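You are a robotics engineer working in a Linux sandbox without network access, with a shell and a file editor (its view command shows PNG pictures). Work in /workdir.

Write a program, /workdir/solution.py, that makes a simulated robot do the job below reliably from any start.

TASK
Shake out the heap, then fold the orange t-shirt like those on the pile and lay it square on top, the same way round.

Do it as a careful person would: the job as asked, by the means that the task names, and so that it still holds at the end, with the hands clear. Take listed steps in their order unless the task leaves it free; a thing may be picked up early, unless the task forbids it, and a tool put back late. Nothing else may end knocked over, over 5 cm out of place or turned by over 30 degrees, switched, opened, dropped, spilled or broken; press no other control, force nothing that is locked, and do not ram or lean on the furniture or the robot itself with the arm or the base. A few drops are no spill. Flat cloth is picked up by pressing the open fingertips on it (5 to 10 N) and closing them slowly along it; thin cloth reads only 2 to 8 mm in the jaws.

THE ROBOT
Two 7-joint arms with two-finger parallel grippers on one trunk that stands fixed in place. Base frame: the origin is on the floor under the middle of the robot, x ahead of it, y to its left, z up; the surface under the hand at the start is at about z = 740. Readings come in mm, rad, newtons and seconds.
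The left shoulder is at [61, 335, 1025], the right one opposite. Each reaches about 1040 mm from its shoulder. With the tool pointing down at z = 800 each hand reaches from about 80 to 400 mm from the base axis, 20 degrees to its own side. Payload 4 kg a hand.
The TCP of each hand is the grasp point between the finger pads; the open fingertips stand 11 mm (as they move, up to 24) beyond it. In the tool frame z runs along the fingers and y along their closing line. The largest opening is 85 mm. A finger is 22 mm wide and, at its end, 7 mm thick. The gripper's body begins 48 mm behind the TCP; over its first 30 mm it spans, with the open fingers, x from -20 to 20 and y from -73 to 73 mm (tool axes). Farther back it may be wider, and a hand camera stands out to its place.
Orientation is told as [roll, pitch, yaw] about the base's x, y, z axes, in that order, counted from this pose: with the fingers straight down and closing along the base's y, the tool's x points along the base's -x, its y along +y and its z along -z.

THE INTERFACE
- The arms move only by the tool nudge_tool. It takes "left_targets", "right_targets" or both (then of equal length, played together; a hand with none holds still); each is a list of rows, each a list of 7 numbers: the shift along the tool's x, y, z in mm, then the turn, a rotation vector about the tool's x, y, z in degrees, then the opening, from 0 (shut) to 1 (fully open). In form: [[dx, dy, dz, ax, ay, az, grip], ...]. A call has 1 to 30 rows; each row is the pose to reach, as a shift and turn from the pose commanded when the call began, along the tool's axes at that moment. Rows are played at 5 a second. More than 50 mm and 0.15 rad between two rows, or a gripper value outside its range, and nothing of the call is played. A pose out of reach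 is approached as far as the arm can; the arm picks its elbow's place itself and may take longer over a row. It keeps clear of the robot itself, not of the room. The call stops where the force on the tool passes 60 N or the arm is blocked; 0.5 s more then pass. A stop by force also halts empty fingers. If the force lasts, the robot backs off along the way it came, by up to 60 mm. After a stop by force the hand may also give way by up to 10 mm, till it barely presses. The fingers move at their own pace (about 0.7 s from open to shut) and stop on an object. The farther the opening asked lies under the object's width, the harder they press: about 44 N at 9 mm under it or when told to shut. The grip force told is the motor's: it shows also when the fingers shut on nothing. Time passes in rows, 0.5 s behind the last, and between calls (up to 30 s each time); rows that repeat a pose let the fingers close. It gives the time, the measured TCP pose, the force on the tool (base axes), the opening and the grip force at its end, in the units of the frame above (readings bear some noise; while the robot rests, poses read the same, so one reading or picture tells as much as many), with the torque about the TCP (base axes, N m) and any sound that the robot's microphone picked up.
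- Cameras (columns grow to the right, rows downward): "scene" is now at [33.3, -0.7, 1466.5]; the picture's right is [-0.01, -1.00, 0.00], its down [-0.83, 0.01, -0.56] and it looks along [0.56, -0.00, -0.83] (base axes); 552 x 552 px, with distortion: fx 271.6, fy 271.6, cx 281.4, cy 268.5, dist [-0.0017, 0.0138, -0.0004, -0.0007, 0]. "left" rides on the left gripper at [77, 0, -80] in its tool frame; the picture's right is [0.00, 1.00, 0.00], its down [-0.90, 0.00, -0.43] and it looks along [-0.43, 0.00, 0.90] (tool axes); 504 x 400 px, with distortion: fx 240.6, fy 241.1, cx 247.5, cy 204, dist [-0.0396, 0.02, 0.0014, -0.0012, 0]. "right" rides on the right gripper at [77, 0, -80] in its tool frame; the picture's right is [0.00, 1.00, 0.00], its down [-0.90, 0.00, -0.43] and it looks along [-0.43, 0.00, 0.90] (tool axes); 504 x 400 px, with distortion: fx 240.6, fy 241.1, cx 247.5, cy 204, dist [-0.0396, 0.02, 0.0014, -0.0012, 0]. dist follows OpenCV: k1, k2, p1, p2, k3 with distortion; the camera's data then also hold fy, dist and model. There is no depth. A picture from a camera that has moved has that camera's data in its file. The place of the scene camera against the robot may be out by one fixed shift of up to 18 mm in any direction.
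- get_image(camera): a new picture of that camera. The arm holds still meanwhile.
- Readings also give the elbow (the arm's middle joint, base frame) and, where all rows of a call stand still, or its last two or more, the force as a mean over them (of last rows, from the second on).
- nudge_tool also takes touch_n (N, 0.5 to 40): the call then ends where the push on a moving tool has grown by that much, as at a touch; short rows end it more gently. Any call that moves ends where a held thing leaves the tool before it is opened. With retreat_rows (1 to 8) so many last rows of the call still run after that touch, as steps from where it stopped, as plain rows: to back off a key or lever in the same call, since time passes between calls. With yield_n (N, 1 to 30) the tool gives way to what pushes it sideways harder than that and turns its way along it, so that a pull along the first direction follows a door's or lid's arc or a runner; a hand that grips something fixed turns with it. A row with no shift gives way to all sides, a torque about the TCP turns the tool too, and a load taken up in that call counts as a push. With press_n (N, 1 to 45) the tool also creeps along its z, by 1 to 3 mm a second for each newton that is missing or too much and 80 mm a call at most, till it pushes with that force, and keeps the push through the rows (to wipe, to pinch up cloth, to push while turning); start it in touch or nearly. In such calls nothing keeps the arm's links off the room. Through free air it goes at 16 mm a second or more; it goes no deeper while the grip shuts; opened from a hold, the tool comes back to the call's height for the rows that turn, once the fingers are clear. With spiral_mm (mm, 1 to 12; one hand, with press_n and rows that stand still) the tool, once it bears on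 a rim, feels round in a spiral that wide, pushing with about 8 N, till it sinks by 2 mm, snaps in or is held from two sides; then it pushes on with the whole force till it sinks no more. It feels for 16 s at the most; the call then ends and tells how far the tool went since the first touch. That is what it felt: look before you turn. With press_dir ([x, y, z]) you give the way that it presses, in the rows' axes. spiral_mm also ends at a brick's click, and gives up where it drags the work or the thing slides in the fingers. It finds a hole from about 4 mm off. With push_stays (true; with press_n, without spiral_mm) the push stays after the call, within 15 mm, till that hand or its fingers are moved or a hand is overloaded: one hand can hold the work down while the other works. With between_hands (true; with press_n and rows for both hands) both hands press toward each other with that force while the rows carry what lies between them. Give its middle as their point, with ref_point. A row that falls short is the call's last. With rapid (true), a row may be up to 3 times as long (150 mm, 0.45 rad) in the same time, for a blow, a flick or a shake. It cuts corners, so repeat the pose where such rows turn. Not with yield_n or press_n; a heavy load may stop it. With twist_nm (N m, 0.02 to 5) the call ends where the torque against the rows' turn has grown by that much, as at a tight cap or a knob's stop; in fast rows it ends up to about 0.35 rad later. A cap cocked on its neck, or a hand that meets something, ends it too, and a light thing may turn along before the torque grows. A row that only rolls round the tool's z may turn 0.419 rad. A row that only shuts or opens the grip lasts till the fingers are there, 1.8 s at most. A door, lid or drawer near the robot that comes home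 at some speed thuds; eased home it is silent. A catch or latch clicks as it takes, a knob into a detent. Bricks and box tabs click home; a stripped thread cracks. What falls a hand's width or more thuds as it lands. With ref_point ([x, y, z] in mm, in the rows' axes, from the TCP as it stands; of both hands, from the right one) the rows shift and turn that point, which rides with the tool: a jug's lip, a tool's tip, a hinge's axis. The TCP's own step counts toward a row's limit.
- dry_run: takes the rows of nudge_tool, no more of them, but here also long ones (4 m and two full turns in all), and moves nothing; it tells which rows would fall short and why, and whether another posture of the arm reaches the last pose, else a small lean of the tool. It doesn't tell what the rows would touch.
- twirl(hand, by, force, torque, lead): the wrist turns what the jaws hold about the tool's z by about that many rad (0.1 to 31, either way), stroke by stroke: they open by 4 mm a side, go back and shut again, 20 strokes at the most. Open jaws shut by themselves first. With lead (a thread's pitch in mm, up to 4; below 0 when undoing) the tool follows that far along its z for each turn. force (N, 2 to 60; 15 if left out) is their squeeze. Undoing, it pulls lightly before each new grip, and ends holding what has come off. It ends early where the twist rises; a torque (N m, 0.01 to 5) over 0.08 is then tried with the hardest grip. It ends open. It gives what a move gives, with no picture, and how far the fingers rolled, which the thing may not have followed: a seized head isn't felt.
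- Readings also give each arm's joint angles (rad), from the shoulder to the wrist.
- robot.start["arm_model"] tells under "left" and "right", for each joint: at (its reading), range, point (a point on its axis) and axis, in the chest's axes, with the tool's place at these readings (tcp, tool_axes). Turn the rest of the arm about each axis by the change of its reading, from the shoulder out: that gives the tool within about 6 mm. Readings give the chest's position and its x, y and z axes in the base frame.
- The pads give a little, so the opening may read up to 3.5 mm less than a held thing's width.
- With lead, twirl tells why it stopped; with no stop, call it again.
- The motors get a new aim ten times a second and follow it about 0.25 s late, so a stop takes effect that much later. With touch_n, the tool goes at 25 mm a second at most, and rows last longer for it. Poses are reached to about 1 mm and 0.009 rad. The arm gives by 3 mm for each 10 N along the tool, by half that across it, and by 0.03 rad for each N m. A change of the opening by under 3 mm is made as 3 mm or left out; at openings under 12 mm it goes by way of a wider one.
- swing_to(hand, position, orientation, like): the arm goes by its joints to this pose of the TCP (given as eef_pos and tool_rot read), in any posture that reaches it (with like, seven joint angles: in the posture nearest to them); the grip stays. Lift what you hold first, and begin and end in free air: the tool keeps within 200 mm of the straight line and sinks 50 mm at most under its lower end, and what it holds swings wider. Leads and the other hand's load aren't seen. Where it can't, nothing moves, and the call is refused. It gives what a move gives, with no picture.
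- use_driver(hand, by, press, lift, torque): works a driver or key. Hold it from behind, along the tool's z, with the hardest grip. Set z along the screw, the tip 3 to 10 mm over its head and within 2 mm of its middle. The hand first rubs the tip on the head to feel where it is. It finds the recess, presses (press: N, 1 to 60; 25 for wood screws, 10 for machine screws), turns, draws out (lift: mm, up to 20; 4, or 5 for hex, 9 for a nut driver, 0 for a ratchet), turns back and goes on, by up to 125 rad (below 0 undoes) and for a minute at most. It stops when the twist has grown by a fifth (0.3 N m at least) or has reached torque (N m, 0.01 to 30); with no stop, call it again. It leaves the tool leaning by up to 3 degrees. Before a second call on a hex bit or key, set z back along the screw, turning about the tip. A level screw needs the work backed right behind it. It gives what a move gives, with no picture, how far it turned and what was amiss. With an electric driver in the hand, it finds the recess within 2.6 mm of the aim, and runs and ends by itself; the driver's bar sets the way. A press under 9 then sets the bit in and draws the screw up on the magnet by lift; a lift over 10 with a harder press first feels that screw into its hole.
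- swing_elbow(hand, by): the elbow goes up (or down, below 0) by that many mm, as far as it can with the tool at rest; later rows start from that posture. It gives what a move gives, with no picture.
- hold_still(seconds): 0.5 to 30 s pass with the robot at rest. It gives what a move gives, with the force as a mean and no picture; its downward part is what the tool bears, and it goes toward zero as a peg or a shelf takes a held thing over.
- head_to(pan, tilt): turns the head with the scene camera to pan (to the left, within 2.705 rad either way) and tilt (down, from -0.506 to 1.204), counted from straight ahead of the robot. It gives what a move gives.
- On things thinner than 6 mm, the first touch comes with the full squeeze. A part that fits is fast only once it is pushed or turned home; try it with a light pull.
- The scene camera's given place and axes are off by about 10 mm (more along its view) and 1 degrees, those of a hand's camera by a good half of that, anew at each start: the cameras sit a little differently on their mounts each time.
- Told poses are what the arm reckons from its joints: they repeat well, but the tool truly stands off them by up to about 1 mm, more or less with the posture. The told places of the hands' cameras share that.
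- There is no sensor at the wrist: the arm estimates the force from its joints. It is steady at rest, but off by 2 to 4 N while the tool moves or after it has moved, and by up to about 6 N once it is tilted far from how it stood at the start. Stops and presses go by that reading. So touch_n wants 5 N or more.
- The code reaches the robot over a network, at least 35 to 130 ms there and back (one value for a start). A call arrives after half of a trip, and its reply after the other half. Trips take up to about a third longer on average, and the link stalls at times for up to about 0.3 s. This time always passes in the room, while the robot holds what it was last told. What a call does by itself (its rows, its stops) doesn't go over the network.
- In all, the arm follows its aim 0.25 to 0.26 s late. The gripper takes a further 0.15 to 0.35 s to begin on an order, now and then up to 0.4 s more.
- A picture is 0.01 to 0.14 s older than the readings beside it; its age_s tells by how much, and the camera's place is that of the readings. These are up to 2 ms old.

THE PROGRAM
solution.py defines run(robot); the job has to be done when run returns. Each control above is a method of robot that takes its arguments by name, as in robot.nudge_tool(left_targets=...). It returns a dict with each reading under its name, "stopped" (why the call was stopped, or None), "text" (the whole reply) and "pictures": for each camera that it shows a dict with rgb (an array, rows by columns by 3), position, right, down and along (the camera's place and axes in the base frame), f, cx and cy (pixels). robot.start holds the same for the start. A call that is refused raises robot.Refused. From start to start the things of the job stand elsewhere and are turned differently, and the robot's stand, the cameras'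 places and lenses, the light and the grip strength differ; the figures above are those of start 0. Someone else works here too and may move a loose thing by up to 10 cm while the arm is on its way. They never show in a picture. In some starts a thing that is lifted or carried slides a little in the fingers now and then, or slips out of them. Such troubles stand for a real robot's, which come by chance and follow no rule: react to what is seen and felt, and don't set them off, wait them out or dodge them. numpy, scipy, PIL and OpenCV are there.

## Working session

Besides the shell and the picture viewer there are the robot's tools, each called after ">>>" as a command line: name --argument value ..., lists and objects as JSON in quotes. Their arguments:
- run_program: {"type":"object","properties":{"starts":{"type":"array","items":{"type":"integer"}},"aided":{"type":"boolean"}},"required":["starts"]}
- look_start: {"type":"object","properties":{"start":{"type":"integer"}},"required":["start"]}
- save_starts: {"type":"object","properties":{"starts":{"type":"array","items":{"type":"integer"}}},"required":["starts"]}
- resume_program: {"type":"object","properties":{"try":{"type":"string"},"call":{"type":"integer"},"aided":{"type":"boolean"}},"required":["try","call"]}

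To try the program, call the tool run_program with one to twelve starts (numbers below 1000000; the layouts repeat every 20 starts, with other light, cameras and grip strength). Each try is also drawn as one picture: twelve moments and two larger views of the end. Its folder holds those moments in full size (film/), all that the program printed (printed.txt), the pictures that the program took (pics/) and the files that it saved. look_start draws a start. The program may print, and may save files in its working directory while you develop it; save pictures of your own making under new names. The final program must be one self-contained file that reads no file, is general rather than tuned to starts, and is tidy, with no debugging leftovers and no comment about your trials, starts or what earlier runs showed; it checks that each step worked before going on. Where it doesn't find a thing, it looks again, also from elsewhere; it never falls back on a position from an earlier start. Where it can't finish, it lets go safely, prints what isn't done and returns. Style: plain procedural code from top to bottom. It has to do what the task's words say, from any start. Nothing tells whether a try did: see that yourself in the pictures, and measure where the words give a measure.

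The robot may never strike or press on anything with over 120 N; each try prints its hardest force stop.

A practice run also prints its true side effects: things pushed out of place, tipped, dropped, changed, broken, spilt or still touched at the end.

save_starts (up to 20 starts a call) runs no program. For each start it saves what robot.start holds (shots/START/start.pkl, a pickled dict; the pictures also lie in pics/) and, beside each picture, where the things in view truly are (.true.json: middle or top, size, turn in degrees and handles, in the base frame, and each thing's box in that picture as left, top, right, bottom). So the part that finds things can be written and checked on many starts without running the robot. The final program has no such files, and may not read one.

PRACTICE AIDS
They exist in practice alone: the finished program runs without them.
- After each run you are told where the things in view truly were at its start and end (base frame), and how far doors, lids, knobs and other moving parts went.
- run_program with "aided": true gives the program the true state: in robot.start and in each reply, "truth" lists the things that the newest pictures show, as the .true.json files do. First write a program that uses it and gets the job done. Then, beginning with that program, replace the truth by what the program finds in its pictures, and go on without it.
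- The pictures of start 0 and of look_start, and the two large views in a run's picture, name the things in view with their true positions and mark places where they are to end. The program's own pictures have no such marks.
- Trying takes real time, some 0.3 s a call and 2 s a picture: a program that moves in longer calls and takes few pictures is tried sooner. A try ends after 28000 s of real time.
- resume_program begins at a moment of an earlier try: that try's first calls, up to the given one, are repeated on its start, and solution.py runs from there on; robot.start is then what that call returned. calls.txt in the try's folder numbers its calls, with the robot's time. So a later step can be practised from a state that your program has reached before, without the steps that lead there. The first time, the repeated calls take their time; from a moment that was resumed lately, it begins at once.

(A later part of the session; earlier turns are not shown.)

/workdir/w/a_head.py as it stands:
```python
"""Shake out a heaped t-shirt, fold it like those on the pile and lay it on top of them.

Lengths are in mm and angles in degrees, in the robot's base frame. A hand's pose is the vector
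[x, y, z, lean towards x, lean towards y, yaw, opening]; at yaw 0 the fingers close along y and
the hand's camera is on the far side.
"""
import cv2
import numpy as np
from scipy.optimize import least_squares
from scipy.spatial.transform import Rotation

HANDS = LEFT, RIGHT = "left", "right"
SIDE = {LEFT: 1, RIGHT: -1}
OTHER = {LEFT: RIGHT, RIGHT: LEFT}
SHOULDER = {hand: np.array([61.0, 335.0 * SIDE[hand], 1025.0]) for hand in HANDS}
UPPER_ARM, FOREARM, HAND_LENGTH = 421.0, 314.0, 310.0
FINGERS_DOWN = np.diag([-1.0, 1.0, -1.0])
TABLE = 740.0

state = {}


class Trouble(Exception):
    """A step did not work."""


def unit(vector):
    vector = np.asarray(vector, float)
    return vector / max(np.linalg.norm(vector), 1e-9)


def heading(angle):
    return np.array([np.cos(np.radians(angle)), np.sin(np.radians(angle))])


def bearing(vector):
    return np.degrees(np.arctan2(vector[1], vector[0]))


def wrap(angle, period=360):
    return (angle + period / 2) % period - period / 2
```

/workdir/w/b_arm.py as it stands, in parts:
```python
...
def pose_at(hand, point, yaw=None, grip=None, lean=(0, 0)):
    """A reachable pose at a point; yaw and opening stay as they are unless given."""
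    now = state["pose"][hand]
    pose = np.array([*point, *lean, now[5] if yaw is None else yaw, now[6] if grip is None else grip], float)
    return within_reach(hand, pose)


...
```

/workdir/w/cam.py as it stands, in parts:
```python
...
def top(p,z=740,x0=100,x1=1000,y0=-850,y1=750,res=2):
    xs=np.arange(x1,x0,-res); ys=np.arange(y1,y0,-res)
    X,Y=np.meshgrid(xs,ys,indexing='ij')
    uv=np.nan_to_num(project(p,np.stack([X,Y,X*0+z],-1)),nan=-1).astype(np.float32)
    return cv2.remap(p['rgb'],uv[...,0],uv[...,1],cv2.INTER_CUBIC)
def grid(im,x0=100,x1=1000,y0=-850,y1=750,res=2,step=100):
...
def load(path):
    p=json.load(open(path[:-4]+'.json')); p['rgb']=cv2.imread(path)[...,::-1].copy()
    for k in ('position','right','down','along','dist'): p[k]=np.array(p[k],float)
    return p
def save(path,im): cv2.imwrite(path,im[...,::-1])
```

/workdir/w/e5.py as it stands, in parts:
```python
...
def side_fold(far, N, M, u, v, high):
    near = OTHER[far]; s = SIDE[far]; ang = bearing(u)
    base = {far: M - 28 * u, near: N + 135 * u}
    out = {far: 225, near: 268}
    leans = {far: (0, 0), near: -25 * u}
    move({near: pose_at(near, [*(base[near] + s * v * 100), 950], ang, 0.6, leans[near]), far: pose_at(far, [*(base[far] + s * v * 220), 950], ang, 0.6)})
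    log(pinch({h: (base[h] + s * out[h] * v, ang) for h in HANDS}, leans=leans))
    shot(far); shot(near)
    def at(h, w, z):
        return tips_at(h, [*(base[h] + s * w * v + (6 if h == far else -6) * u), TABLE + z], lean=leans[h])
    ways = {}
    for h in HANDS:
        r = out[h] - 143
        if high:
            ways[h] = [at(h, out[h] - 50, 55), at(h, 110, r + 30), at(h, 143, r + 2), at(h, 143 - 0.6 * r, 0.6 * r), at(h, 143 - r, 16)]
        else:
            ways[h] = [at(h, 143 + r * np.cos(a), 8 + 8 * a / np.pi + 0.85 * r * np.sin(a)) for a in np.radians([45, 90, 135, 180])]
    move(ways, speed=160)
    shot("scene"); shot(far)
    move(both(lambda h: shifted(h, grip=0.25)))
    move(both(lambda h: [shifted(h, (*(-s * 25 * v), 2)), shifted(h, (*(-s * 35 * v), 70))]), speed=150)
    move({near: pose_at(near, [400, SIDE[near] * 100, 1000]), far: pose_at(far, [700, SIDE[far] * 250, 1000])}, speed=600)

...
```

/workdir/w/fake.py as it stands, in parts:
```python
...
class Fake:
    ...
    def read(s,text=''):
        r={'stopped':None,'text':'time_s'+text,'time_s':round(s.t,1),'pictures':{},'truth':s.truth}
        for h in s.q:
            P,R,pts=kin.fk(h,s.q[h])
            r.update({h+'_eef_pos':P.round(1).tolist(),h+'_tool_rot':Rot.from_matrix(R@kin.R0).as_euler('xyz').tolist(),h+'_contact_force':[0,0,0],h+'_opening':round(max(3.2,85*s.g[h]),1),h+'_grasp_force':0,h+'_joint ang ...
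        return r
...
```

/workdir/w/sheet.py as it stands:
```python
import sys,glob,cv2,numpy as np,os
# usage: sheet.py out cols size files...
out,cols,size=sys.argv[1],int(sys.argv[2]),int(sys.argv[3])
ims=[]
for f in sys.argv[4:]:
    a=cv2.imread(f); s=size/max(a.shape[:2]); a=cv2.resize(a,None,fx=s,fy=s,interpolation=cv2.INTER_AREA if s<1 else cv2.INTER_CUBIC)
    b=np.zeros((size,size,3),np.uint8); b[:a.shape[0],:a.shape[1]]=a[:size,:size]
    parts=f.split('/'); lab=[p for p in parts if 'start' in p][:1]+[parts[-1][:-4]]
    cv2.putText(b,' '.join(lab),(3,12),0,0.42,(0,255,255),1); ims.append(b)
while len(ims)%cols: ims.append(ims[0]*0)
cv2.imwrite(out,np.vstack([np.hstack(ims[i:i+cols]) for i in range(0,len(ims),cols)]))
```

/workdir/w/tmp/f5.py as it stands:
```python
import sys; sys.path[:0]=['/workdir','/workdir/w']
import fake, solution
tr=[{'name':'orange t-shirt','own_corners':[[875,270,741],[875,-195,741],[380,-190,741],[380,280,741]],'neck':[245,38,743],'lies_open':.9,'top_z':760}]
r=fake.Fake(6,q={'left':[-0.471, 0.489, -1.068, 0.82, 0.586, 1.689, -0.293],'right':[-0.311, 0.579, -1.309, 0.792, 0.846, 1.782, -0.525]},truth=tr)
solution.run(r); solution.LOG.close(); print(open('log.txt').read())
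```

```bash
cd /workdir/w; python3 - <<'E'
s=open('e5.py').read()
s=s.replace("leans = {far: (0, 0), near: -25 * u}","leans = {far: (0, 0), near: 25 * s * v}; yaws = {far: ang, near: ang + s * 90}")
s=s.replace("950], ang, 0.6, leans[near])","950], yaws[near], 0.6, leans[near])")
s=s.replace("(base[h] + s * out[h] * v, ang) for h","(base[h] + s * out[h] * v, yaws[h]) for h")
s=s.replace("pose_at(near, [400, SIDE[near] * 100, 1000]), far: pose_at(far, [700, SIDE[far] * 250, 1000])","pose_at(near, [500, SIDE[near] * 150, 1000], 0), far: pose_at(far, [600, SIDE[far] * 200, 1000], 0)")
open('e5.py','w').write(s)
E
./mk a_head.py b_arm.py dev.py e5.py; cd tmp; python3 f5.py | grep -v shot | cut -c1-260 | sed -n 10,32p
```

```text
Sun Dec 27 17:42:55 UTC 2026
#13 [20.1|1] side_fold<run |l [847, 258, 950, 23, -2, 0] F[0, 0, 0] o51.0 g0 |r [380, 138, 950, 0, 25, 90] F[0, 0, 0] o51.0 g0
#14 [21.4|1] pinch<side_fold |l [852, 263, 845, 19, -2, 0] F[0, 0, 0] o51.0 g0 |r [380, 307, 845, 0, 25, 90] F[0, 0, 0] o51.0 g0
#15 [22.7|1] pinch<side_fold |l [852, 263, 775, 16, -1, 0] F[0, 0, 0] o51.0 g0 |r [380, 307, 775, 0, 25, 90] F[0, 0, 0] o51.0 g0
#16 [25.2|1] pinch<side_fold |l [852, 263, 775, 16, -1, 0] F[0, 0, 0] o3.2 g0 |r [380, 307, 775, 0, 25, 90] F[0, 0, 0] o3.2 g0
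['left', 'right']
#19 [28.9|1] side_fold<run |l [854, 102, 783, 23, -7, 0] F[0, 0, 0] o3.2 g0 |r [374, 56, 783, 0, 25, 90] F[0, 0, 0] o3.2 g0
#22 [29.8|1] side_fold<run |l [854, 102, 783, 23, -7, 0] F[0, 0, 0] o21.2 g0 |r [374, 56, 783, 0, 25, 90] F[0, 0, 0] o21.2 g0
#23 [31.3|1] side_fold<run |l [854, 67, 853, 26, -8, 0] F[0, 0, 0] o21.2 g0 |r [374, 21, 853, 0, 25, 90] F[0, 0, 0] o21.2 g0
#24 [33.6|1] side_fold<run |l [600, 200, 1000, 0, 0, 0] F[0, 0, 0] o21.2 g0 |r [500, -150, 1000, 0, 0, 0] F[0, 0, 0] o21.2 g0
#26 [35.9|1] side_fold<run |l [380, -62, 950, 0, -25, -90] F[0, 0, 0] o51.0 g0 |r [847, -182, 950, 25, 5, 0] F[0, 0, 0] o51.0 g0
#27 [37.2|1] pinch<side_fold |l [380, -232, 845, 0, -25, -90] F[0, 0, 0] o51.0 g0 |r [851, -189, 846, 21, 4, 0] F[0, 0, 0] o51.0 g0
#28 [38.3|1] pinch<side_fold |l [380, -232, 775, 0, -25, -90] F[0, 0, 0] o51.0 g0 |r [851, -189, 776, 18, 3, 0] F[0, 0, 0] o51.0 g0
#29 [40.8|1] pinch<side_fold |l [380, -232, 775, 0, -25, -90] F[0, 0, 0] o3.2 g0 |r [851, -189, 776, 18, 3, 0] F[0, 0, 0] o3.2 g0
['left', 'right']
#32 [44.9|1] side_fold<run |l [374, 20, 783, 0, -25, -90] F[0, 0, 0] o3.2 g0 |r [852, -28, 783, 27, 11, 0] F[0, 0, 0] o3.2 g0
#35 [45.8|1] side_fold<run |l [374, 20, 783, 0, -25, -90] F[0, 0, 0] o21.2 g0 |r [852, -28, 783, 27, 11, 0] F[0, 0, 0] o21.2 g0
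#36 [47.3|1] side_fold<run |l [374, 55, 853, 0, -25, -90] F[0, 0, 0] o21.2 g0 |r [852, 7, 853, 30, 12, 0] F[0, 0, 0] o21.2 g0
#37 [49.6|1] side_fold<run |l [500, 150, 1000, 0, 0, 0] F[0, 0, 0] o21.2 g0 |r [600, -200, 1000, 0, 0, 0] F[0, 0, 0] o21.2 g0
#38 [51.1|1] survey<run |l [470, 195, 1280, 25, -8, 0] F[0, 0, 0] o3.2 g0 |r [690, -105, 1280, 34, 11, 0] F[0, 0, 0] o3.2 g0
#42 [53.4|1] stack<run |l [265, 168, 950, 0, 0, -90] F[0, 0, 0] o59.5 g0 |r [265, -92, 950, 0, 0, -90] F[0, 0, 0] o59.5 g0
#43 [54.5|1] pinch<stack |l [275, 146, 840, 0, 0, -90] F[0, 0, 0] o59.5 g0 |r [275, -70, 840, 0, 0, -90] F[0, 0, 0] o59.5 g0
#44 [55.6|1] pinch<stack |l [275, 146, 770, 0, 0, -90] F[0, 0, 0] o59.5 g0 |r [275, -70, 770, 0, 0, -90] F[0, 0, 0] o59.5 g0
#45 [58.1|2] pinch<stack |l [275, 146, 770, 0, 0, -90] F[0, 0, 0] o3.2 g0 |r [275, -70, 770, 0, 0, -90] F[0, 0, 0] o3.2 g0
```

>>> resume_program --try "005_start6" --call 45 --aided true

```text
start 6: the program ran to its end; ended at 221 s after 62 calls; force stops 0; side effects: none; picture: runs/007_start6/film.png
truly, at the start (base frame, mm): orange t-shirt middle [454.0, -54.0, 784.0], its own corners (two of the hem, then the upper outer ends) [[547.0, -47.0, 743.0], [443.0, -73.0, 742.0], [534.0, 71.0, 752.0], [522.0, -114.0, 741.0]], the middle of its top edge [344.0, -23.0, 744.0], 12% lying open; folded teal t-shirt middle [483.0, -487.0, 769.0], turned -78.0 degrees; folded black t-shirt middle [496.0, -473.0, 749.0], turned -81.0 degrees; screen spray middle [290.0, 456.0, 795.0], turned -90.0 degrees; putty pot middle [375.0, 483.0, 769.0], turned -90.0 degrees
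truly, at the end (base frame, mm): orange t-shirt middle [451.0, -422.0, 803.0], its own corners (two of the hem, then the upper outer ends) [[496.0, -362.0, 789.0], [598.0, -448.0, 789.0], [258.0, -431.0, 761.0], [504.0, -365.0, 815.0]], the middle of its top edge [579.0, -334.0, 799.0], 21% lying open; folded teal t-shirt middle [483.0, -487.0, 769.0], turned -78.0 degrees
```

```bash
cd /workdir/runs/007*; cut -c1-260 log.txt
```

```text
#1 [None|2] shot<run shot scene own [[674, 365, 759], [719, -94, 742], [256, -251, 755], [279, 397, 761]] neck [358.0, 83.0, 746.0] open 0.72 top 772.0
#2 [111.5|5] pinch<run |l [656, 318, 844, 0, 0, 5] F[1, -1, 0] o42.3 g0 |r [698, -75, 845, 0, 0, 5] F[0, -1, -1] o42.3 g0
#3 [113.3|26] pinch<run |l [656, 318, 773, 0, 0, 5] F[1, 0, 1] o42.3 g0 |r [697, -75, 774, 0, 0, 5] F[0, 0, 0] o42.3 g0
#4 [122.1|214] pinch<run |l [657, 318, 768, 0, 0, 5] F[1, 0, 7] o4.8 g9 |r [698, -72, 766, 0, 1, 5] F[0, 2, 7] o4.5 g6
['left', 'right']
#5 [125.2|282] run<_run_code |l [419, 247, 1435, 35, -9, 0] F[0, -3, -1] o4.5 g8 |r [419, -160, 1433, 32, 16, 0] F[1, 1, -1] o2.8 g40
#6 [127.9|315] lay<run |l [248, 239, 1414, 34, -17, 0] F[0, 0, -2] o4.5 g7 |r [250, -171, 1414, 27, 24, 0] F[1, 1, 0] o2.8 g40
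#7 [133.0|412] lay<run |l [844, 236, 770, 17, -2, 0] F[0, -3, 3] o4.5 g8 |r [845, -169, 769, 19, 4, 0] F[-1, 3, 1] o2.8 g40
#8 [135.2|443] lay<run |l [843, 236, 770, 17, -2, 0] F[1, -1, 0] o38.4 g0 |r [845, -170, 768, 19, 4, 0] F[0, 0, 1] o38.9 g0
#9 [138.3|463] survey<run |l [468, 196, 1274, 25, -8, 0] F[0, 0, 0] o0.0 g32 |r [690, -108, 1273, 34, 11, 0] F[1, 0, 0] o0.0 g32
#10 [None|465] shot<survey shot scene own [[863, 261, 742], [869, -184, 743], [352, -181, 741], [347, 294, 744]] neck [244.0, 36.0, 742.0] open 0.88 top 773.0
#11 [None|466] shot<survey shot left own [[863, 261, 742], [869, -184, 743], [352, -181, 741], [347, 294, 744]] neck [244.0, 36.0, 742.0] open 0.88 top 773.0
#12 [None|467] shot<survey shot right own [[863, 261, 742], [869, -184, 743], [352, -181, 741], [347, 294, 744]] neck [244.0, 36.0, 742.0] open 0.88 top 773.0
#13 [141.7|471] side_fold<run |l [835, 258, 944, 21, -2, 0] F[0, 0, -2] o51.5 g0 |r [379, 134, 944, 0, 25, 90] F[1, -1, 0] o51.2 g0
#14 [143.7|474] pinch<side_fold |l [842, 263, 840, 17, -2, 0] F[2, 1, 0] o51.5 g0 |r [378, 303, 839, 0, 25, 90] F[0, 0, 0] o51.2 g0
#15 [145.7|493] pinch<side_fold |l [842, 264, 770, 14, -2, 0] F[1, 0, -1] o51.5 g0 |r [377, 304, 769, 0, 25, 90] F[1, -1, -1] o51.2 g0
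#16 [154.2|643] pinch<side_fold |l [842, 261, 767, 14, -1, 0] F[-2, -1, 8] o3.6 g40 |r [377, 306, 770, 0, 26, 90] F[0, 0, 7] o6.7 g12
['left', 'right']
#17 [None|648] shot<side_fold shot left own [[866, 262, 746], [874, -165, 743], [356, -182, 741], [366, 297, 740]] neck [245.0, 36.0, 742.0] open 0.86 top 771.0
#18 [None|652] shot<side_fold shot right own [[866, 262, 746], [874, -165, 743], [356, -182, 741], [366, 297, 740]] neck [245.0, 36.0, 742.0] open 0.86 top 771.0
#19 [158.2|734] side_fold<run |l [843, 104, 777, 21, -6, 0] F[0, 1, 0] o3.6 g39 |r [373, 52, 777, 0, 25, 90] F[2, 0, 2] o6.4 g11
#20 [None|737] shot<side_fold shot scene own [[869, 103, 758], [874, -165, 743], [356, -182, 741], [373, 58, 745]] neck [245.0, 36.0, 742.0] open 0.64 top 781.0
#21 [None|740] shot<side_fold shot left own [[870, 103, 758], [874, -165, 743], [356, -182, 741], [373, 58, 745]] neck [245.0, 36.0, 742.0] open 0.64 top 780.0
#22 [160.4|781] side_fold<run |l [843, 105, 776, 21, -6, 0] F[0, 0, -1] o21.6 g0 |r [374, 53, 777, 0, 25, 90] F[2, -1, 1] o21.6 g0
#23 [161.9|810] side_fold<run |l [842, 70, 846, 25, -8, 0] F[1, -1, -1] o21.6 g0 |r [374, 18, 847, 0, 25, 90] F[0, -1, 1] o21.6 g0
#24 [164.2|822] side_fold<run |l [598, 203, 994, 0, 0, 0] F[1, 0, 0] o21.6 g0 |r [501, -152, 994, 0, 0, 0] F[0, 0, 0] o21.6 g0
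#25 [None|824] shot<run shot scene own [[860, 65, 754], [874, -165, 743], [356, -182, 741], [378, 52, 752]] neck [245.0, 35.0, 742.0] open 0.64 top 793.0
#26 [167.4|827] side_fold<run |l [378, -60, 943, 0, -25, -90] F[0, 1, 0] o51.2 g0 |r [840, -183, 943, 23, 4, 0] F[1, 0, 0] o50.7 g0
#27 [168.7|829] pinch<side_fold |l [377, -230, 837, 0, -25, -90] F[0, 2, -2] o51.2 g0 |r [845, -189, 839, 19, 3, 0] F[1, 0, -1] o50.7 g0
#28 [170.6|846] pinch<side_fold |l [377, -230, 768, 0, -25, -90] F[1, 0, 1] o51.2 g0 |r [845, -189, 770, 17, 3, 0] F[1, 1, 0] o51.2 g0
#29 [175.4|937] pinch<side_fold |l [377, -232, 767, 0, -25, -90] F[1, 0, 6] o2.0 g33 |r [846, -187, 768, 17, 3, 0] F[1, 3, 8] o0.0 g32
['left']
#30 [None|942] shot<side_fold shot right own [[866, 51, 754], [876, -189, 752], [358, -184, 741], [380, 53, 752]] neck [245.0, 34.0, 742.0] open 0.64 top 793.0
#31 [None|944] shot<side_fold shot left own [[866, 51, 754], [876, -189, 752], [358, -184, 741], [380, 53, 752]] neck [245.0, 34.0, 742.0] open 0.64 top 793.0
#32 [179.4|1026] side_fold<run |l [374, 20, 778, 0, -25, -90] F[0, 0, 2] o2.0 g33 |r [842, -28, 776, 25, 10, 0] F[1, 0, 0] o0.0 g32
#33 [None|1032] shot<side_fold shot scene own [[862, 46, 753], [833, -181, 761], [370, 10, 749], [379, 56, 747]] neck [244.0, 35.0, 742.0] open 0.49 top 782.0
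#34 [None|1039] shot<side_fold shot right own [[862, 46, 754], [833, -181, 761], [370, 10, 749], [379, 56, 747]] neck [244.0, 35.0, 742.0] open 0.49 top 782.0
#35 [180.9|1056] side_fold<run |l [374, 20, 778, 0, -25, -90] F[0, 0, 1] o20.7 g0 |r [842, -28, 776, 25, 10, 0] F[1, 0, 0] o20.7 g0
#36 [182.3|1091] side_fold<run |l [373, 56, 848, 0, -25, -90] F[-1, 1, -2] o20.7 g0 |r [842, 6, 846, 29, 12, 0] F[1, 0, 0] o20.7 g0
#37 [184.5|1104] side_fold<run |l [500, 151, 996, 0, 0, 0] F[1, 0, -2] o20.7 g0 |r [598, -202, 994, 0, 0, 0] F[0, -1, -1] o20.7 g0
#38 [186.1|1107] survey<run |l [471, 197, 1275, 25, -8, 0] F[1, -1, -1] o0.0 g31 |r [688, -106, 1273, 34, 11, 0] F[2, 1, -2] o0.0 g30
#39 [None|1109] shot<survey shot scene own [[862, 46, 753], [834, -185, 755], [370, 31, 757], [382, 79, 749]] neck [244.0, 60.0, 742.0] open 0.49 top 793.0
#40 [None|1110] shot<survey shot left own [[862, 46, 753], [834, -185, 755], [370, 31, 757], [382, 79, 749]] neck [244.0, 60.0, 742.0] open 0.49 top 793.0
#41 [None|1111] shot<survey shot right own [[862, 46, 753], [834, -185, 755], [370, 31, 757], [382, 79, 749]] neck [244.0, 60.0, 742.0] open 0.49 top 793.0
#42 [189.8|1115] stack<run |l [265, 168, 945, 0, 0, -90] F[1, 0, 0] o59.1 g0 |r [263, -96, 944, 0, 0, -90] F[0, 0, 0] o59.6 g0
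#43 [190.8|1116] pinch<stack |l [274, 146, 835, 0, 0, -90] F[2, 1, -1] o59.1 g0 |r [272, -75, 833, 0, 0, -89] F[0, -1, -1] o59.6 g0
#44 [191.8|1130] pinch<stack |l [275, 146, 766, 0, 0, -90] F[1, 0, 2] o59.1 g0 |r [273, -75, 764, 0, 0, -90] F[0, -1, 0] o59.6 g0
#45 [197.0|1225] pinch<stack |l [277, 145, 768, 1, 0, -90] F[2, -1, 8] o5.3 g40 |r [273, -74, 764, 0, 0, -90] F[-2, -1, 7] o0.0 g32
['left']
#46 [None|1229] shot<stack shot left own [[852, 47, 753], [826, -182, 755], [360, 30, 757], [365, 80, 749]] neck [249.0, 66.0, 742.0] open 0.48 top 792.0
#47 [None|1233] shot<stack shot right own [[852, 47, 753], [826, -182, 755], [360, 30, 757], [365, 80, 749]] neck [249.0, 66.0, 742.0] open 0.48 top 792.0
#48 [202.2|1347] stack<run |l [603, 142, 1440, 46, -15, -90] F[0, -2, -3] o4.8 g40 |r [605, -68, 1442, 46, 22, -90] F[2, 0, 0] o0.0 g32
#49 [None|1351] shot<stack shot scene own [[574, 120, 842], [692, 95, 748], [545, 130, 1028], [665, 141, 1278]] neck [616.0, 138.0, 1389.0] open 0.07 top 1443.0
#50 [205.9|1411] stack<run |l [517, -346, 1428, 35, -72, -78] F[-2, 0, -2] o4.8 g40 |r [565, -572, 1439, 33, -35, -78] F[1, 0, 0] o0.0 g32
#51 [None|1414] shot<stack shot scene own [[502, -363, 856], [601, -448, 782], [477, -335, 1049], [573, -375, 1293]] neck [513.0, -369.0, 1399.0] open 0.08 top 1451.0
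#52 [210.3|1495] stack<run |l [262, -416, 1145, 4, -35, -78] F[-1, 1, -1] o4.8 g40 |r [311, -636, 1146, 0, -20, -78] F[0, 1, -2] o0.0 g32
#53 [None|1501] shot<stack shot scene own [[489, -361, 792], [598, -448, 789], [244, -440, 741], [295, -417, 975]] neck [243.0, -434.0, 1092.0] open 0.19 top 1151.0
#54 [214.8|1605] stack<run |l [621, -339, 824, 13, -36, -78] F[-2, 1, 0] o4.8 g40 |r [676, -559, 826, 0, -20, -78] F[0, -2, 0] o0.0 g32
#55 [None|1608] shot<stack shot scene own [[496, -362, 789], [598, -449, 789], [261, -431, 763], [506, -365, 814]] neck [586.0, -358.0, 803.0] open 0.2 top 856.0
#56 [None|1613] shot<stack shot right own [[496, -362, 789], [598, -449, 789], [261, -431, 763], [506, -365, 814]] neck [586.0, -358.0, 803.0] open 0.2 top 856.0
#57 [None|1618] shot<stack shot left own [[496, -362, 789], [598, -449, 789], [261, -431, 763], [506, -365, 814]] neck [586.0, -358.0, 803.0] open 0.2 top 856.0
#58 [216.4|1647] stack<run |l [621, -339, 823, 13, -36, -78] F[0, 3, -1] o20.7 g0 |r [676, -559, 826, 0, -20, -78] F[0, -1, 0] o20.7 g0
#59 [218.0|1670] stack<run |l [656, -332, 893, 17, -40, -78] F[1, 0, -1] o20.7 g0 |r [710, -551, 896, 0, -20, -78] F[-1, 1, 0] o20.7 g0
#60 [220.8|1675] stack<run |l [447, 1, 1146, 0, 0, 0] F[1, 0, -1] o20.7 g0 |r [423, -487, 1197, 10, 0, 0] F[1, 0, 0] o0.0 g30
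#61 [None|1676] shot<stack shot scene own [[496, -362, 789], [598, -448, 789], [258, -431, 761], [504, -365, 815]] neck [579.0, -334.0, 799.0] open 0.21 top 855.0
#62 [None|1677] shot<stack shot right own [[496, -362, 789], [598, -448, 789], [258, -431, 761], [504, -365, 815]] neck [579.0, -334.0, 799.0] open 0.21 top 855.0
```

```bash
cd /workdir/runs/007_start6; python3 ../../w/sheet.py /workdir/w/t.png 4 420 c010_scene.png c011_left.png c012_right.png c017_left.png c018_right.png c020_scene.png c021_left.png c025_scene.png c030_right.png c031_left.png c033_scene.png c039_scene.png c040_left.png c041_right.png c046_left.png c047_right.png
```

```text
(no output)
```

View /workdir/w/t.png

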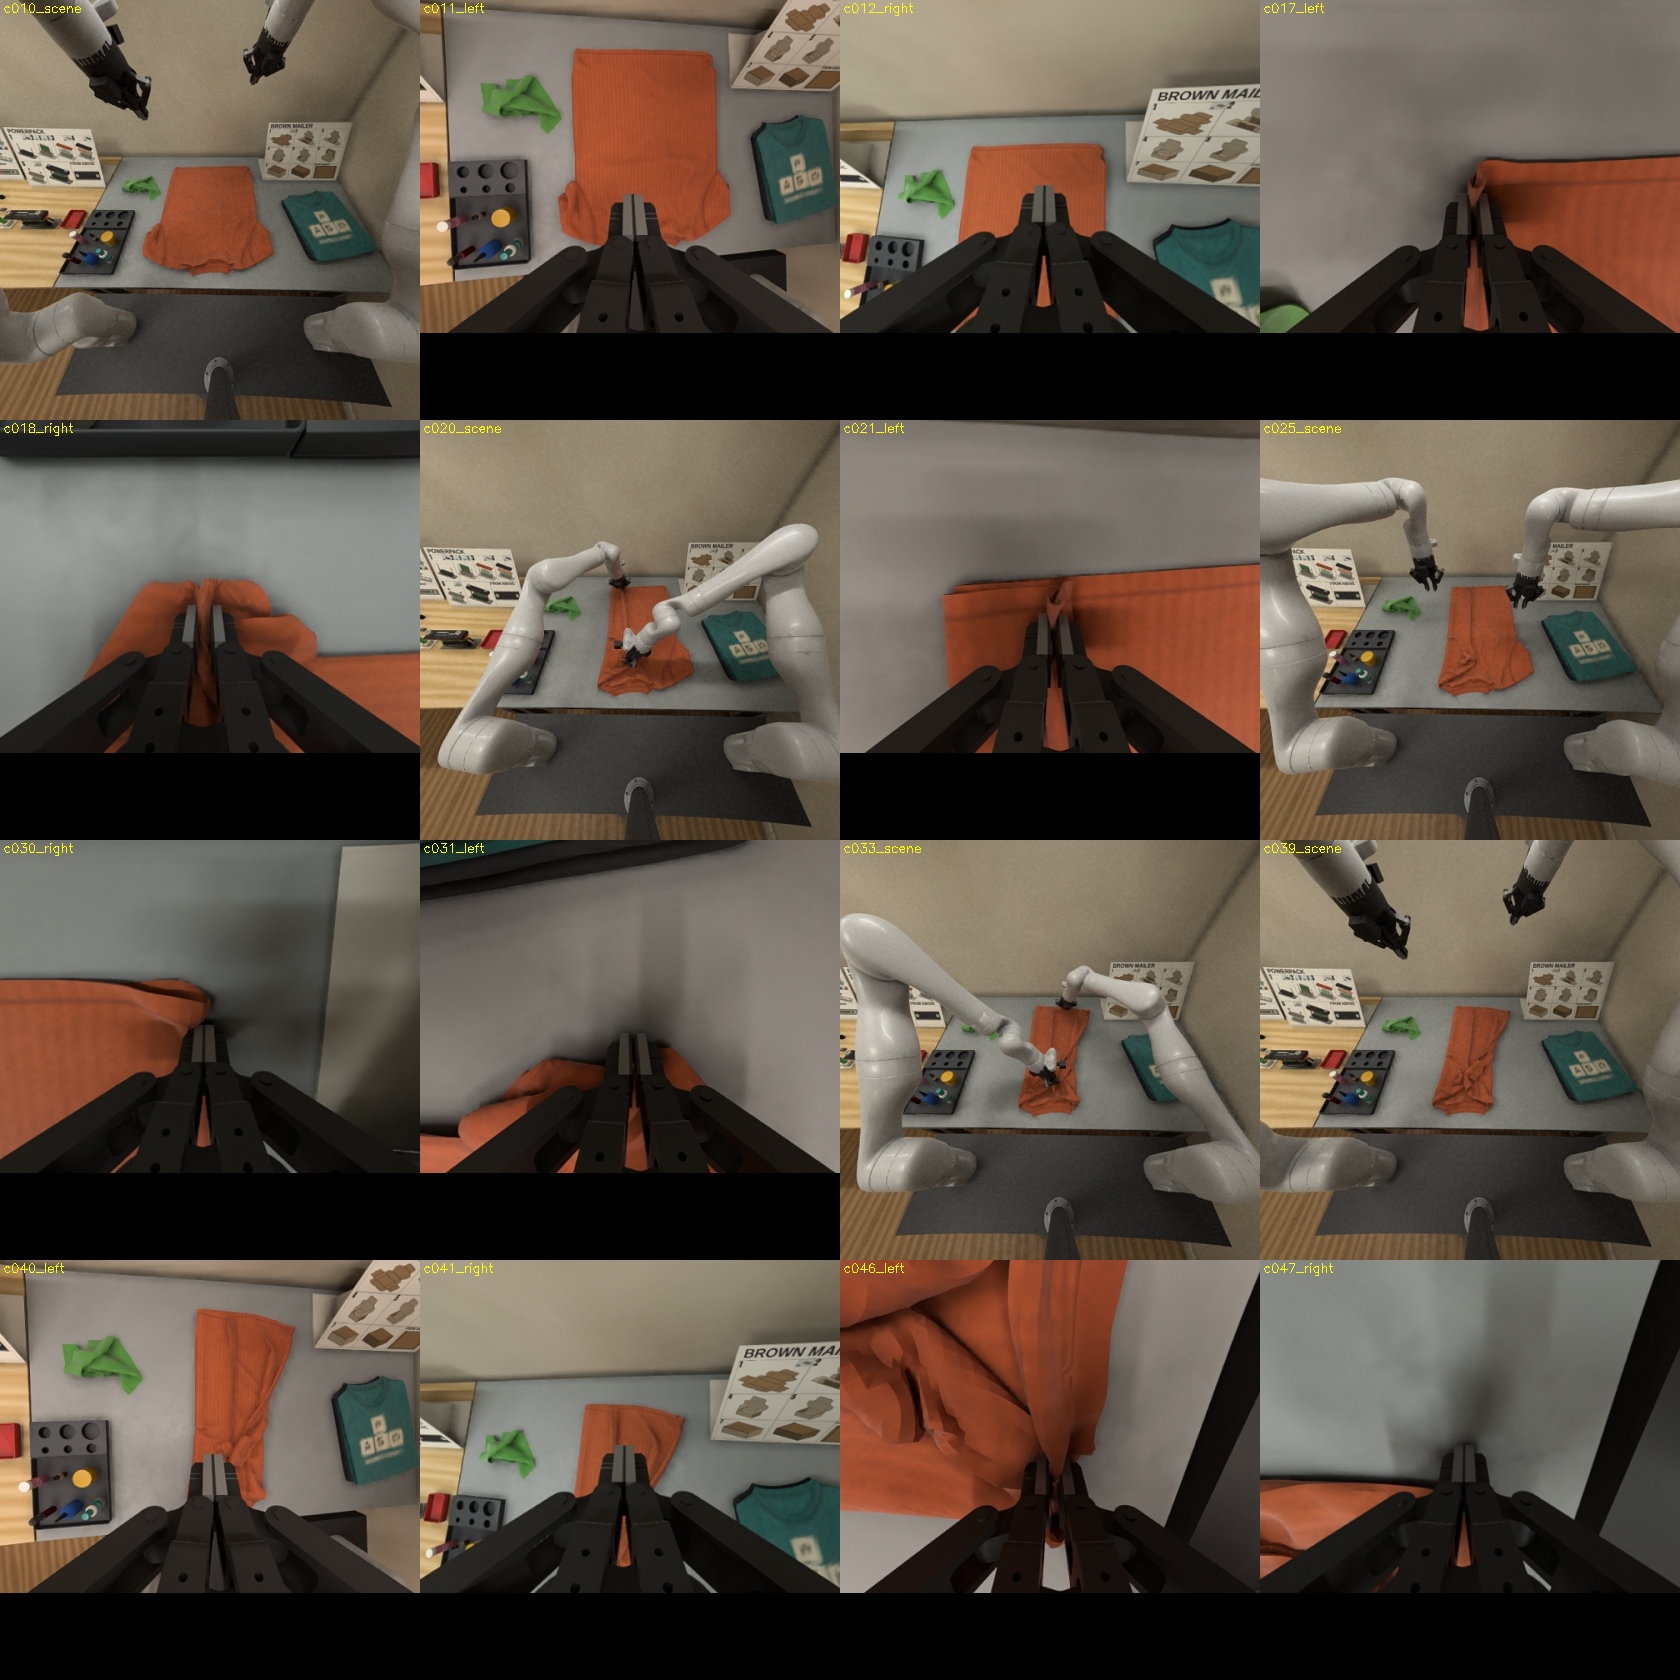

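```bash
cd /workdir/w; cat > t1.py <<'E'
from cam import *
ims=[]
for f in ['c010_scene','c011_left','c025_scene','c039_scene','c040_left']:
    p=load(f'../runs/007_start6/{f}.png')
    k=dict(x0=180,x1=950,y0=-280,y1=380,res=1.8)
    ims.append(grid(top(p,745,**k),**k))
save('t2.png',np.hstack(ims))
E
python3 t1.py; cd ../runs/007_start6; python3 ../../w/sheet.py /workdir/w/t.png 3 552 c049_scene.png c051_scene.png c053_scene.png c055_scene.png c061_scene.png c062_right.png
```

```text
(no output)
```

View /workdir/w/t2.png

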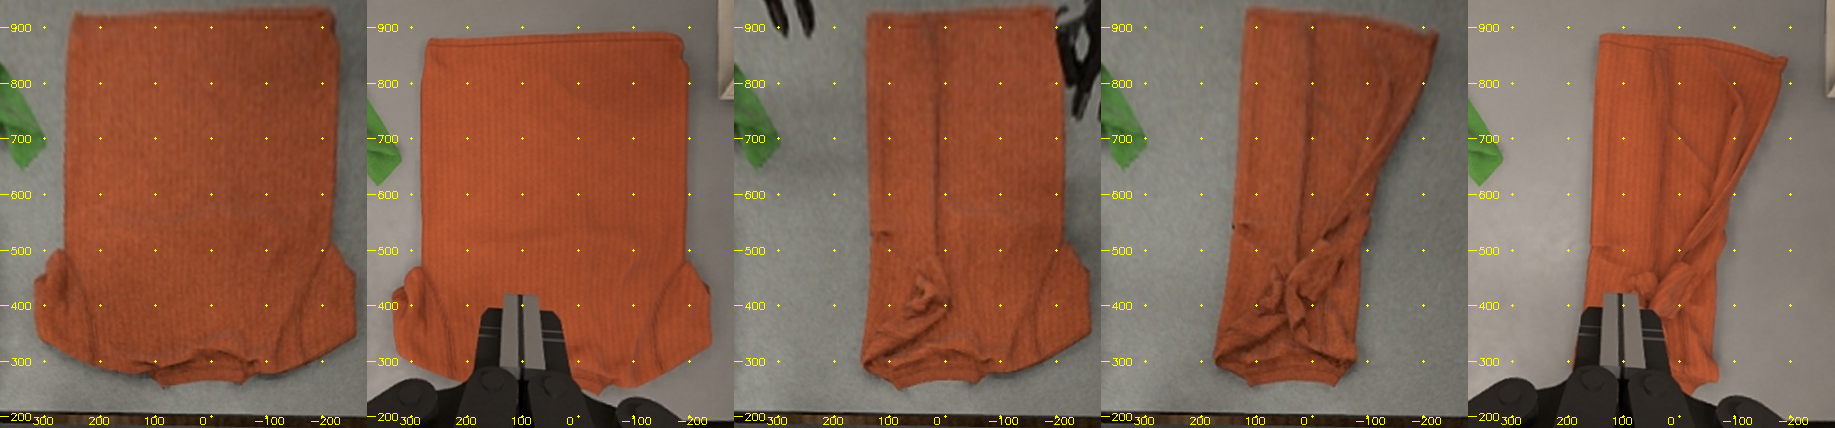

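View /workdir/w/t.png

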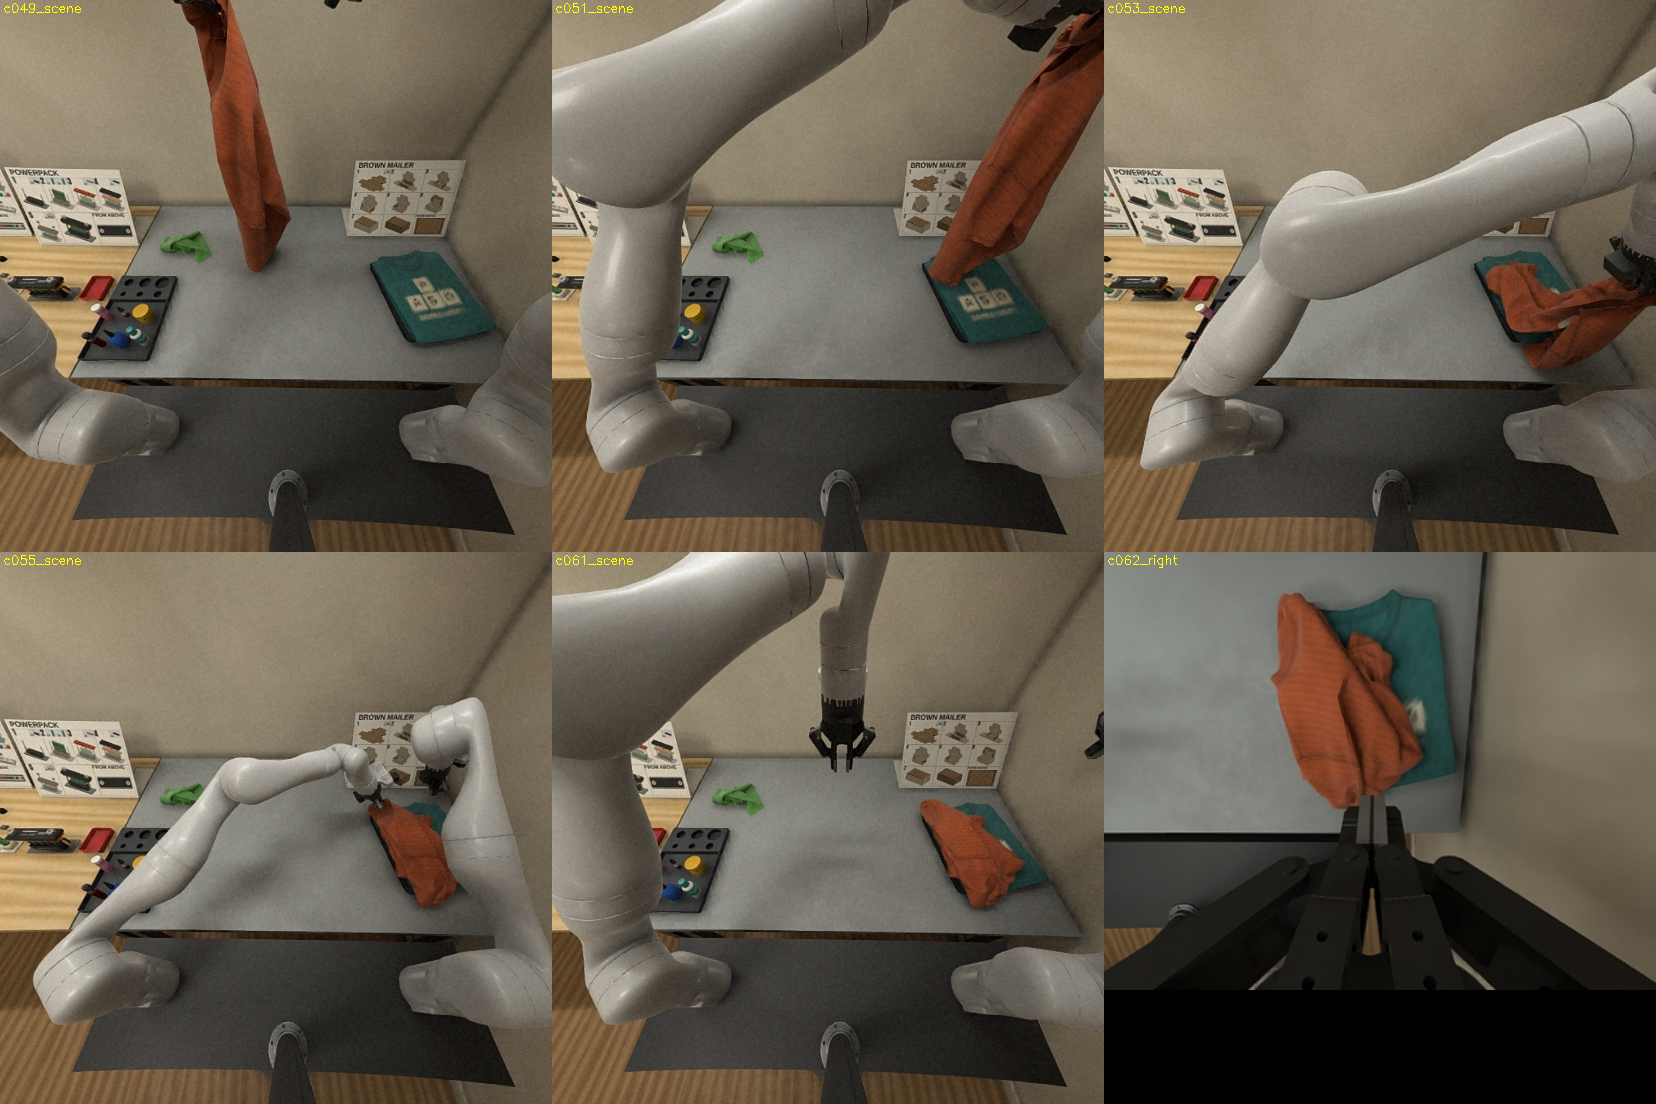

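```bash
cd /workdir/w; cat e3.py; sed -n 1,200p lib2.py | grep -n "def " ; ls ../runs/005_start0 ../runs/005_start0/pics | head -80; python3 -c "import cv2; print(cv2.__version__, hasattr(cv2,'SIFT_create'))"
```

```text
TZ = 740
def hp(h, p, tilt=0, g=1.0, az=None, yaw=None):
    az = -SIDE[h] * 25 if az is None else az
    return pose(p, az, tilt, yaw=yaw, g=g)

def pinch(qs, V):
    """qs: hand -> pose with xy; z is found by touch"""
    over = {h: np.r_[q[:2], TZ + 110, q[3:6], V["open"]] for h, q in qs.items()}
    low = {h: np.r_[q[:2], TZ + 34, q[3:6], V["open"]] for h, q in qs.items()}
    move(**over, step=110)
    move(**low)
    args = {h + "_targets": [[0, 0, 0, 0, 0, 0, V["open"]]] * 6 + [[0, 0, 0, 0, 0, 0, V["open"] * (1 - (i + 1) / V["n"])] for i in range(V["n"])] + [[0] * 7] * 2 for h in qs}
    note(S["robot"].nudge_tool(**args, press_n=V["press"]), "pinch")
    for h in qs:
        S["cmd"][h] = np.r_[measured(h)[:3], S["cmd"][h][3:6], 0]

def end_point(d):
    P = shirt_points(shot("scene"))
    s = P @ d
    return P[s > s.max() - 25].mean(0) - np.array(d) * 15

def kinematics():
    robot = S["robot"]
    print(robot.dry_run(left_targets=[[0, 0, 0, 0, 0, 100, 1], [-400, 0, 200, 0, 0, 0, 1], [-600, 0, 200, 0, 0, 0, 1]]))
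    L, R = "left", "right"
    swing(L, hp(L, [450, 250, 1100])); swing(R, hp(R, [450, -250, 1100]))
    for a, b, st in [
        (hp(L, [450, 250, 1000], yaw=-90), hp(R, [450, -250, 1000], yaw=90), 48),
        (hp(L, [450, 250, 1000], yaw=0), hp(R, [450, -250, 1000], yaw=0), 140),
        (hp(L, [750, 330, 1400], 60), hp(R, [750, -330, 1400], 60), 110),
        (hp(L, [260, 200, 900], 0), hp(R, [260, -200, 900], 0), 110),
        (hp(L, [260, 200, 900], 0, yaw=-90), hp(R, [260, -200, 900], 0, yaw=90), 110),
        (hp(L, [480, 50, 1550], 70), hp(R, [450, -300, 1000], 0), 110),
        (hp(L, [480, 350, 1200], 20), hp(R, [450, -100, 1000], 0), 110),
        (hp(L, [480, 300, 1100], 0), hp(R, [480, -50, 1550], 70), 110),
        (hp(L, [480, 300, 1100], 0), hp(R, [450, -200, 1000], 0), 110),
        (hp(L, [780, 300, 900], 30, az=0), hp(R, [260, 0, 900], 0, yaw=0), 110),
        (hp(L, [780, 300, 900], 30, az=0), hp(R, [260, 280, 900], 20, az=90, yaw=0), 48),
        (hp(L, [780, 0, 950], 30, az=0), hp(R, [260, -50, 950], 0, yaw=0), 48),
        (hp(L, [500, 200, 950], 0, az=0), hp(R, [500, -200, 950], 0, yaw=0), 110),
        (hp(L, [320, -380, 1150], 45, az=-70), hp(R, [340, -580, 1150], 20, az=-40), 110),
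        (hp(L, [650, -410, 830], 68, az=-52), hp(R, [650, -610, 830], 20, az=-20), 48),
        (hp(L, [500, 200, 1000], 0, az=0), hp(R, [500, -300, 1000], 0, yaw=0), 110),
    ]:
        print("GOAL", a, b)
        move(left=a, right=b, step=st)
        if a[1] < -400 or b[1] > 200:
            shot("scene")
    note(robot.swing_elbow(hand="left", by=-60), "elbow")
    note(robot.swing_elbow(hand="left", by=200), "elbow")
    head(-1.2, 0.3); shot("scene")

def run(robot):
    begin(robot)
    key = round(robot.start["left_eef_pos"][0])
    if key == 436:
        return kinematics()
    V = {449: dict(open=1.0, n=8, press=8, yaw=0, off=(0, 0)), 441: dict(open=0.6, n=6, press=7, yaw=0, off=(50, 50)), 408: dict(open=0.6, n=6, press=7, yaw=90, off=(0, 0)),
         452: dict(open=0.45, n=4, press=9, yaw=0, off=(-50, 0)), 446: dict(open=0.8, n=6, press=6, yaw=90, off=(30, -50)), 432: dict(open=0.6, n=3, press=9, yaw=0, off=(-50, -50)),
         430: dict(open=0.6, n=10, press=5, yaw=0, off=(-60, 40))}[key]
    print(V)
    L, R = "left", "right"
    c = np.array([t for t in robot.start["truth"] if "orange" in t["name"]][0]["centre"])[:2] + V["off"]
    swing(L, hp(L, [450, 300, 1100])); swing(R, hp(R, [*c, 1000]))
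    head(0, 0.9)
    move(right=hp(R, [*c, 800]))
    move(right=at(R, g=0))
    move(right=[hp(R, [470, 0, 1150], 0, 0), hp(R, [480, 60, 1520], 65, 0)], step=120, hold=2)
    shot("scene")
    z = min(k[2] for k in S["truth"]["own_corners"] + [S["truth"]["neck"]]) - TZ
    move(right=[hp(R, [480, 60, 1520 - z], 40, 0), hp(R, [480, -260, 1520 - z - 200], 15, 0)], step=70)
    p = end_point([0, 1])
    pinch({L: hp(L, [*p, 0], yaw=-V["yaw"])}, V)
    shot(L)
    move(left=hp(L, [480, 0, 1200], 10, 0), right=hp(R, [480, -250, 1200], 10, 0), step=110)
    move(right=at(R, g=1))
    move(left=hp(L, [480, 0, 1560], 70, 0), right=hp(R, [450, -330, 1100]), step=120, hold=2)
    shot("scene")
    z = min(k[2] for k in S["truth"]["own_corners"] + [S["truth"]["neck"]]) - TZ
    move(left=[hp(L, [480, 0, 1560 - z], 55, 0), hp(L, [480, 340, 1560 - z - 220], 25, 0)], step=70)
    p = end_point([0, -1])
    pinch({R: hp(R, [*p, 0], yaw=V["yaw"])}, V)
    shot(R)
    move(left=hp(L, [720, 350, 1350], 55, 0), right=hp(R, [720, -250, 1350], 55, 0), step=110)
    move(left=at(L, (0, 60, 0)), right=at(R, (0, -60, 0)), step=10, touch_n=6)
    shot("scene")
    z = min(k[2] for k in S["truth"]["own_corners"] + [S["truth"]["neck"]]) - TZ
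    yl, yr = S["cmd"][L][1], S["cmd"][R][1]
    move(left=[hp(L, [720, yl, 1350 - z], 40, 0), hp(L, [330, yl - 10, 960], 0, 0)], right=[hp(R, [720, yr, 1350 - z], 40, 0), hp(R, [330, yr + 10, 960], 0, 0)], step=60)
    p = end_point([1, 0])
    K = np.array(S["truth"]["own_corners"])
    d = {h: np.linalg.norm(K[2:] - S["cmd"][h][:3], axis=1).min() for h in HANDS}
    keep = min(d, key=d.get); h = OTHER[keep]
    print("sleeve distances", d, "apex", p)
    move(**{h: hp(h, [330, 70 + SIDE[h] * 150, 900], 0, 0)})
    move(**{h: at(h, g=1)})
    p2 = end_point([1, 0])
    pinch({h: hp(h, [*p2, 0], yaw=-SIDE[h] * (90 - V["yaw"]))}, V)
    shot(h)
    move(left=hp(L, [780, 320, 1380], 60, 0), right=hp(R, [780, -180, 1380], 60, 0), step=110)
    move(left=at(L, (0, 80, 0)), right=at(R, (0, -80, 0)), step=10, touch_n=6)
    move(left=[at(L, (dx, 0, 0)) for dx in (-140, 0, -140, 0)], right=[at(R, (dx, 0, 0)) for dx in (-140, 0, -140, 0)], step=145, hold=2)
    shot("scene")
    z = min(k[2] for k in S["truth"]["own_corners"] + [S["truth"]["neck"]]) - TZ
    yl, yr = S["cmd"][L][1], S["cmd"][R][1]
    move(left=[hp(L, [780, yl, 1380 - z], 50, 0), hp(L, [400, yl, 900], 10, 0), hp(L, [270, yl, 800], 0, 0)], right=[hp(R, [780, yr, 1380 - z], 50, 0), hp(R, [400, yr, 900], 10, 0), hp(R, [270, yr, 800], 0, 0)], step=48)
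    move(left=at(L, g=0.5), right=at(R, g=0.5))
    move(left=[at(L, (0, 0, 120)), hp(L, [600, 330, 1250], 20, az=0)], right=[at(R, (0, 0, 120)), hp(R, [600, -250, 1250], 20, az=0)], step=120)
    shot("scene"); shot(L); shot(R)
    print("real", time.time() - S["t0"])
3:def arm(h, q):
14:def posture(h, q, j3=0.0):
28:def swing(h, q, j3=0.0):
35:def project(p, P):
47:def top(p, z=745):
51:def orange(rgb):
56:def shirt_points(p):
../runs/005_start0:
calls.txt
film
film.png
pics
printed.txt
solution.py

../runs/005_start0/pics:
000_left.json
000_left.png
000_right.json
000_right.png
000_scene.json
000_scene.png
010_scene.json
010_scene.png
012_scene.json
012_scene.png
017_left.json
017_left.png
022_scene.json
022_scene.png
024_scene.json
024_scene.png
029_right.json
029_right.png
032_scene.json
032_scene.png
034_scene.json
034_scene.png
037_scene.json
037_scene.png
042_right.json
042_right.png
048_scene.json
048_scene.png
053_scene.json
053_scene.png
054_left.json
054_left.png
055_right.json
055_right.png
4.12.0 True
```

```bash
cd /workdir/runs; for s in 0 1 2 3 4 5 6 7; do echo $s $(ls 005_start$s/pics/*scene.png | wc -l); done; F=""; for s in 0 1 2 3; do F="$F $(ls 005_start$s/pics/*scene.png | sed -n 2,10p)"; done; python3 - <<'E'
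import glob,cv2,numpy as np
for name,ss in (('t',(0,1,2,3)),('t2',(4,6,7,5))):
    rows=[]
    for s in ss:
        fs=sorted(glob.glob(f'005_start{s}/pics/*scene.png'))[1:10]
        ims=[cv2.resize(cv2.imread(f)[0:420,100:480],(210,232),interpolation=cv2.INTER_AREA) for f in fs]
        while len(ims)<9: ims.append(ims[0]*0)
        r=np.hstack(ims); cv2.putText(r,str(s),(3,14),0,0.5,(0,255,255),1); rows.append(r)
    cv2.imwrite(f'../w/{name}.png',np.vstack(rows))
E
```

```text
0 10
1 10
2 4
3 10
4 10
5 10
6 10
7 10
```

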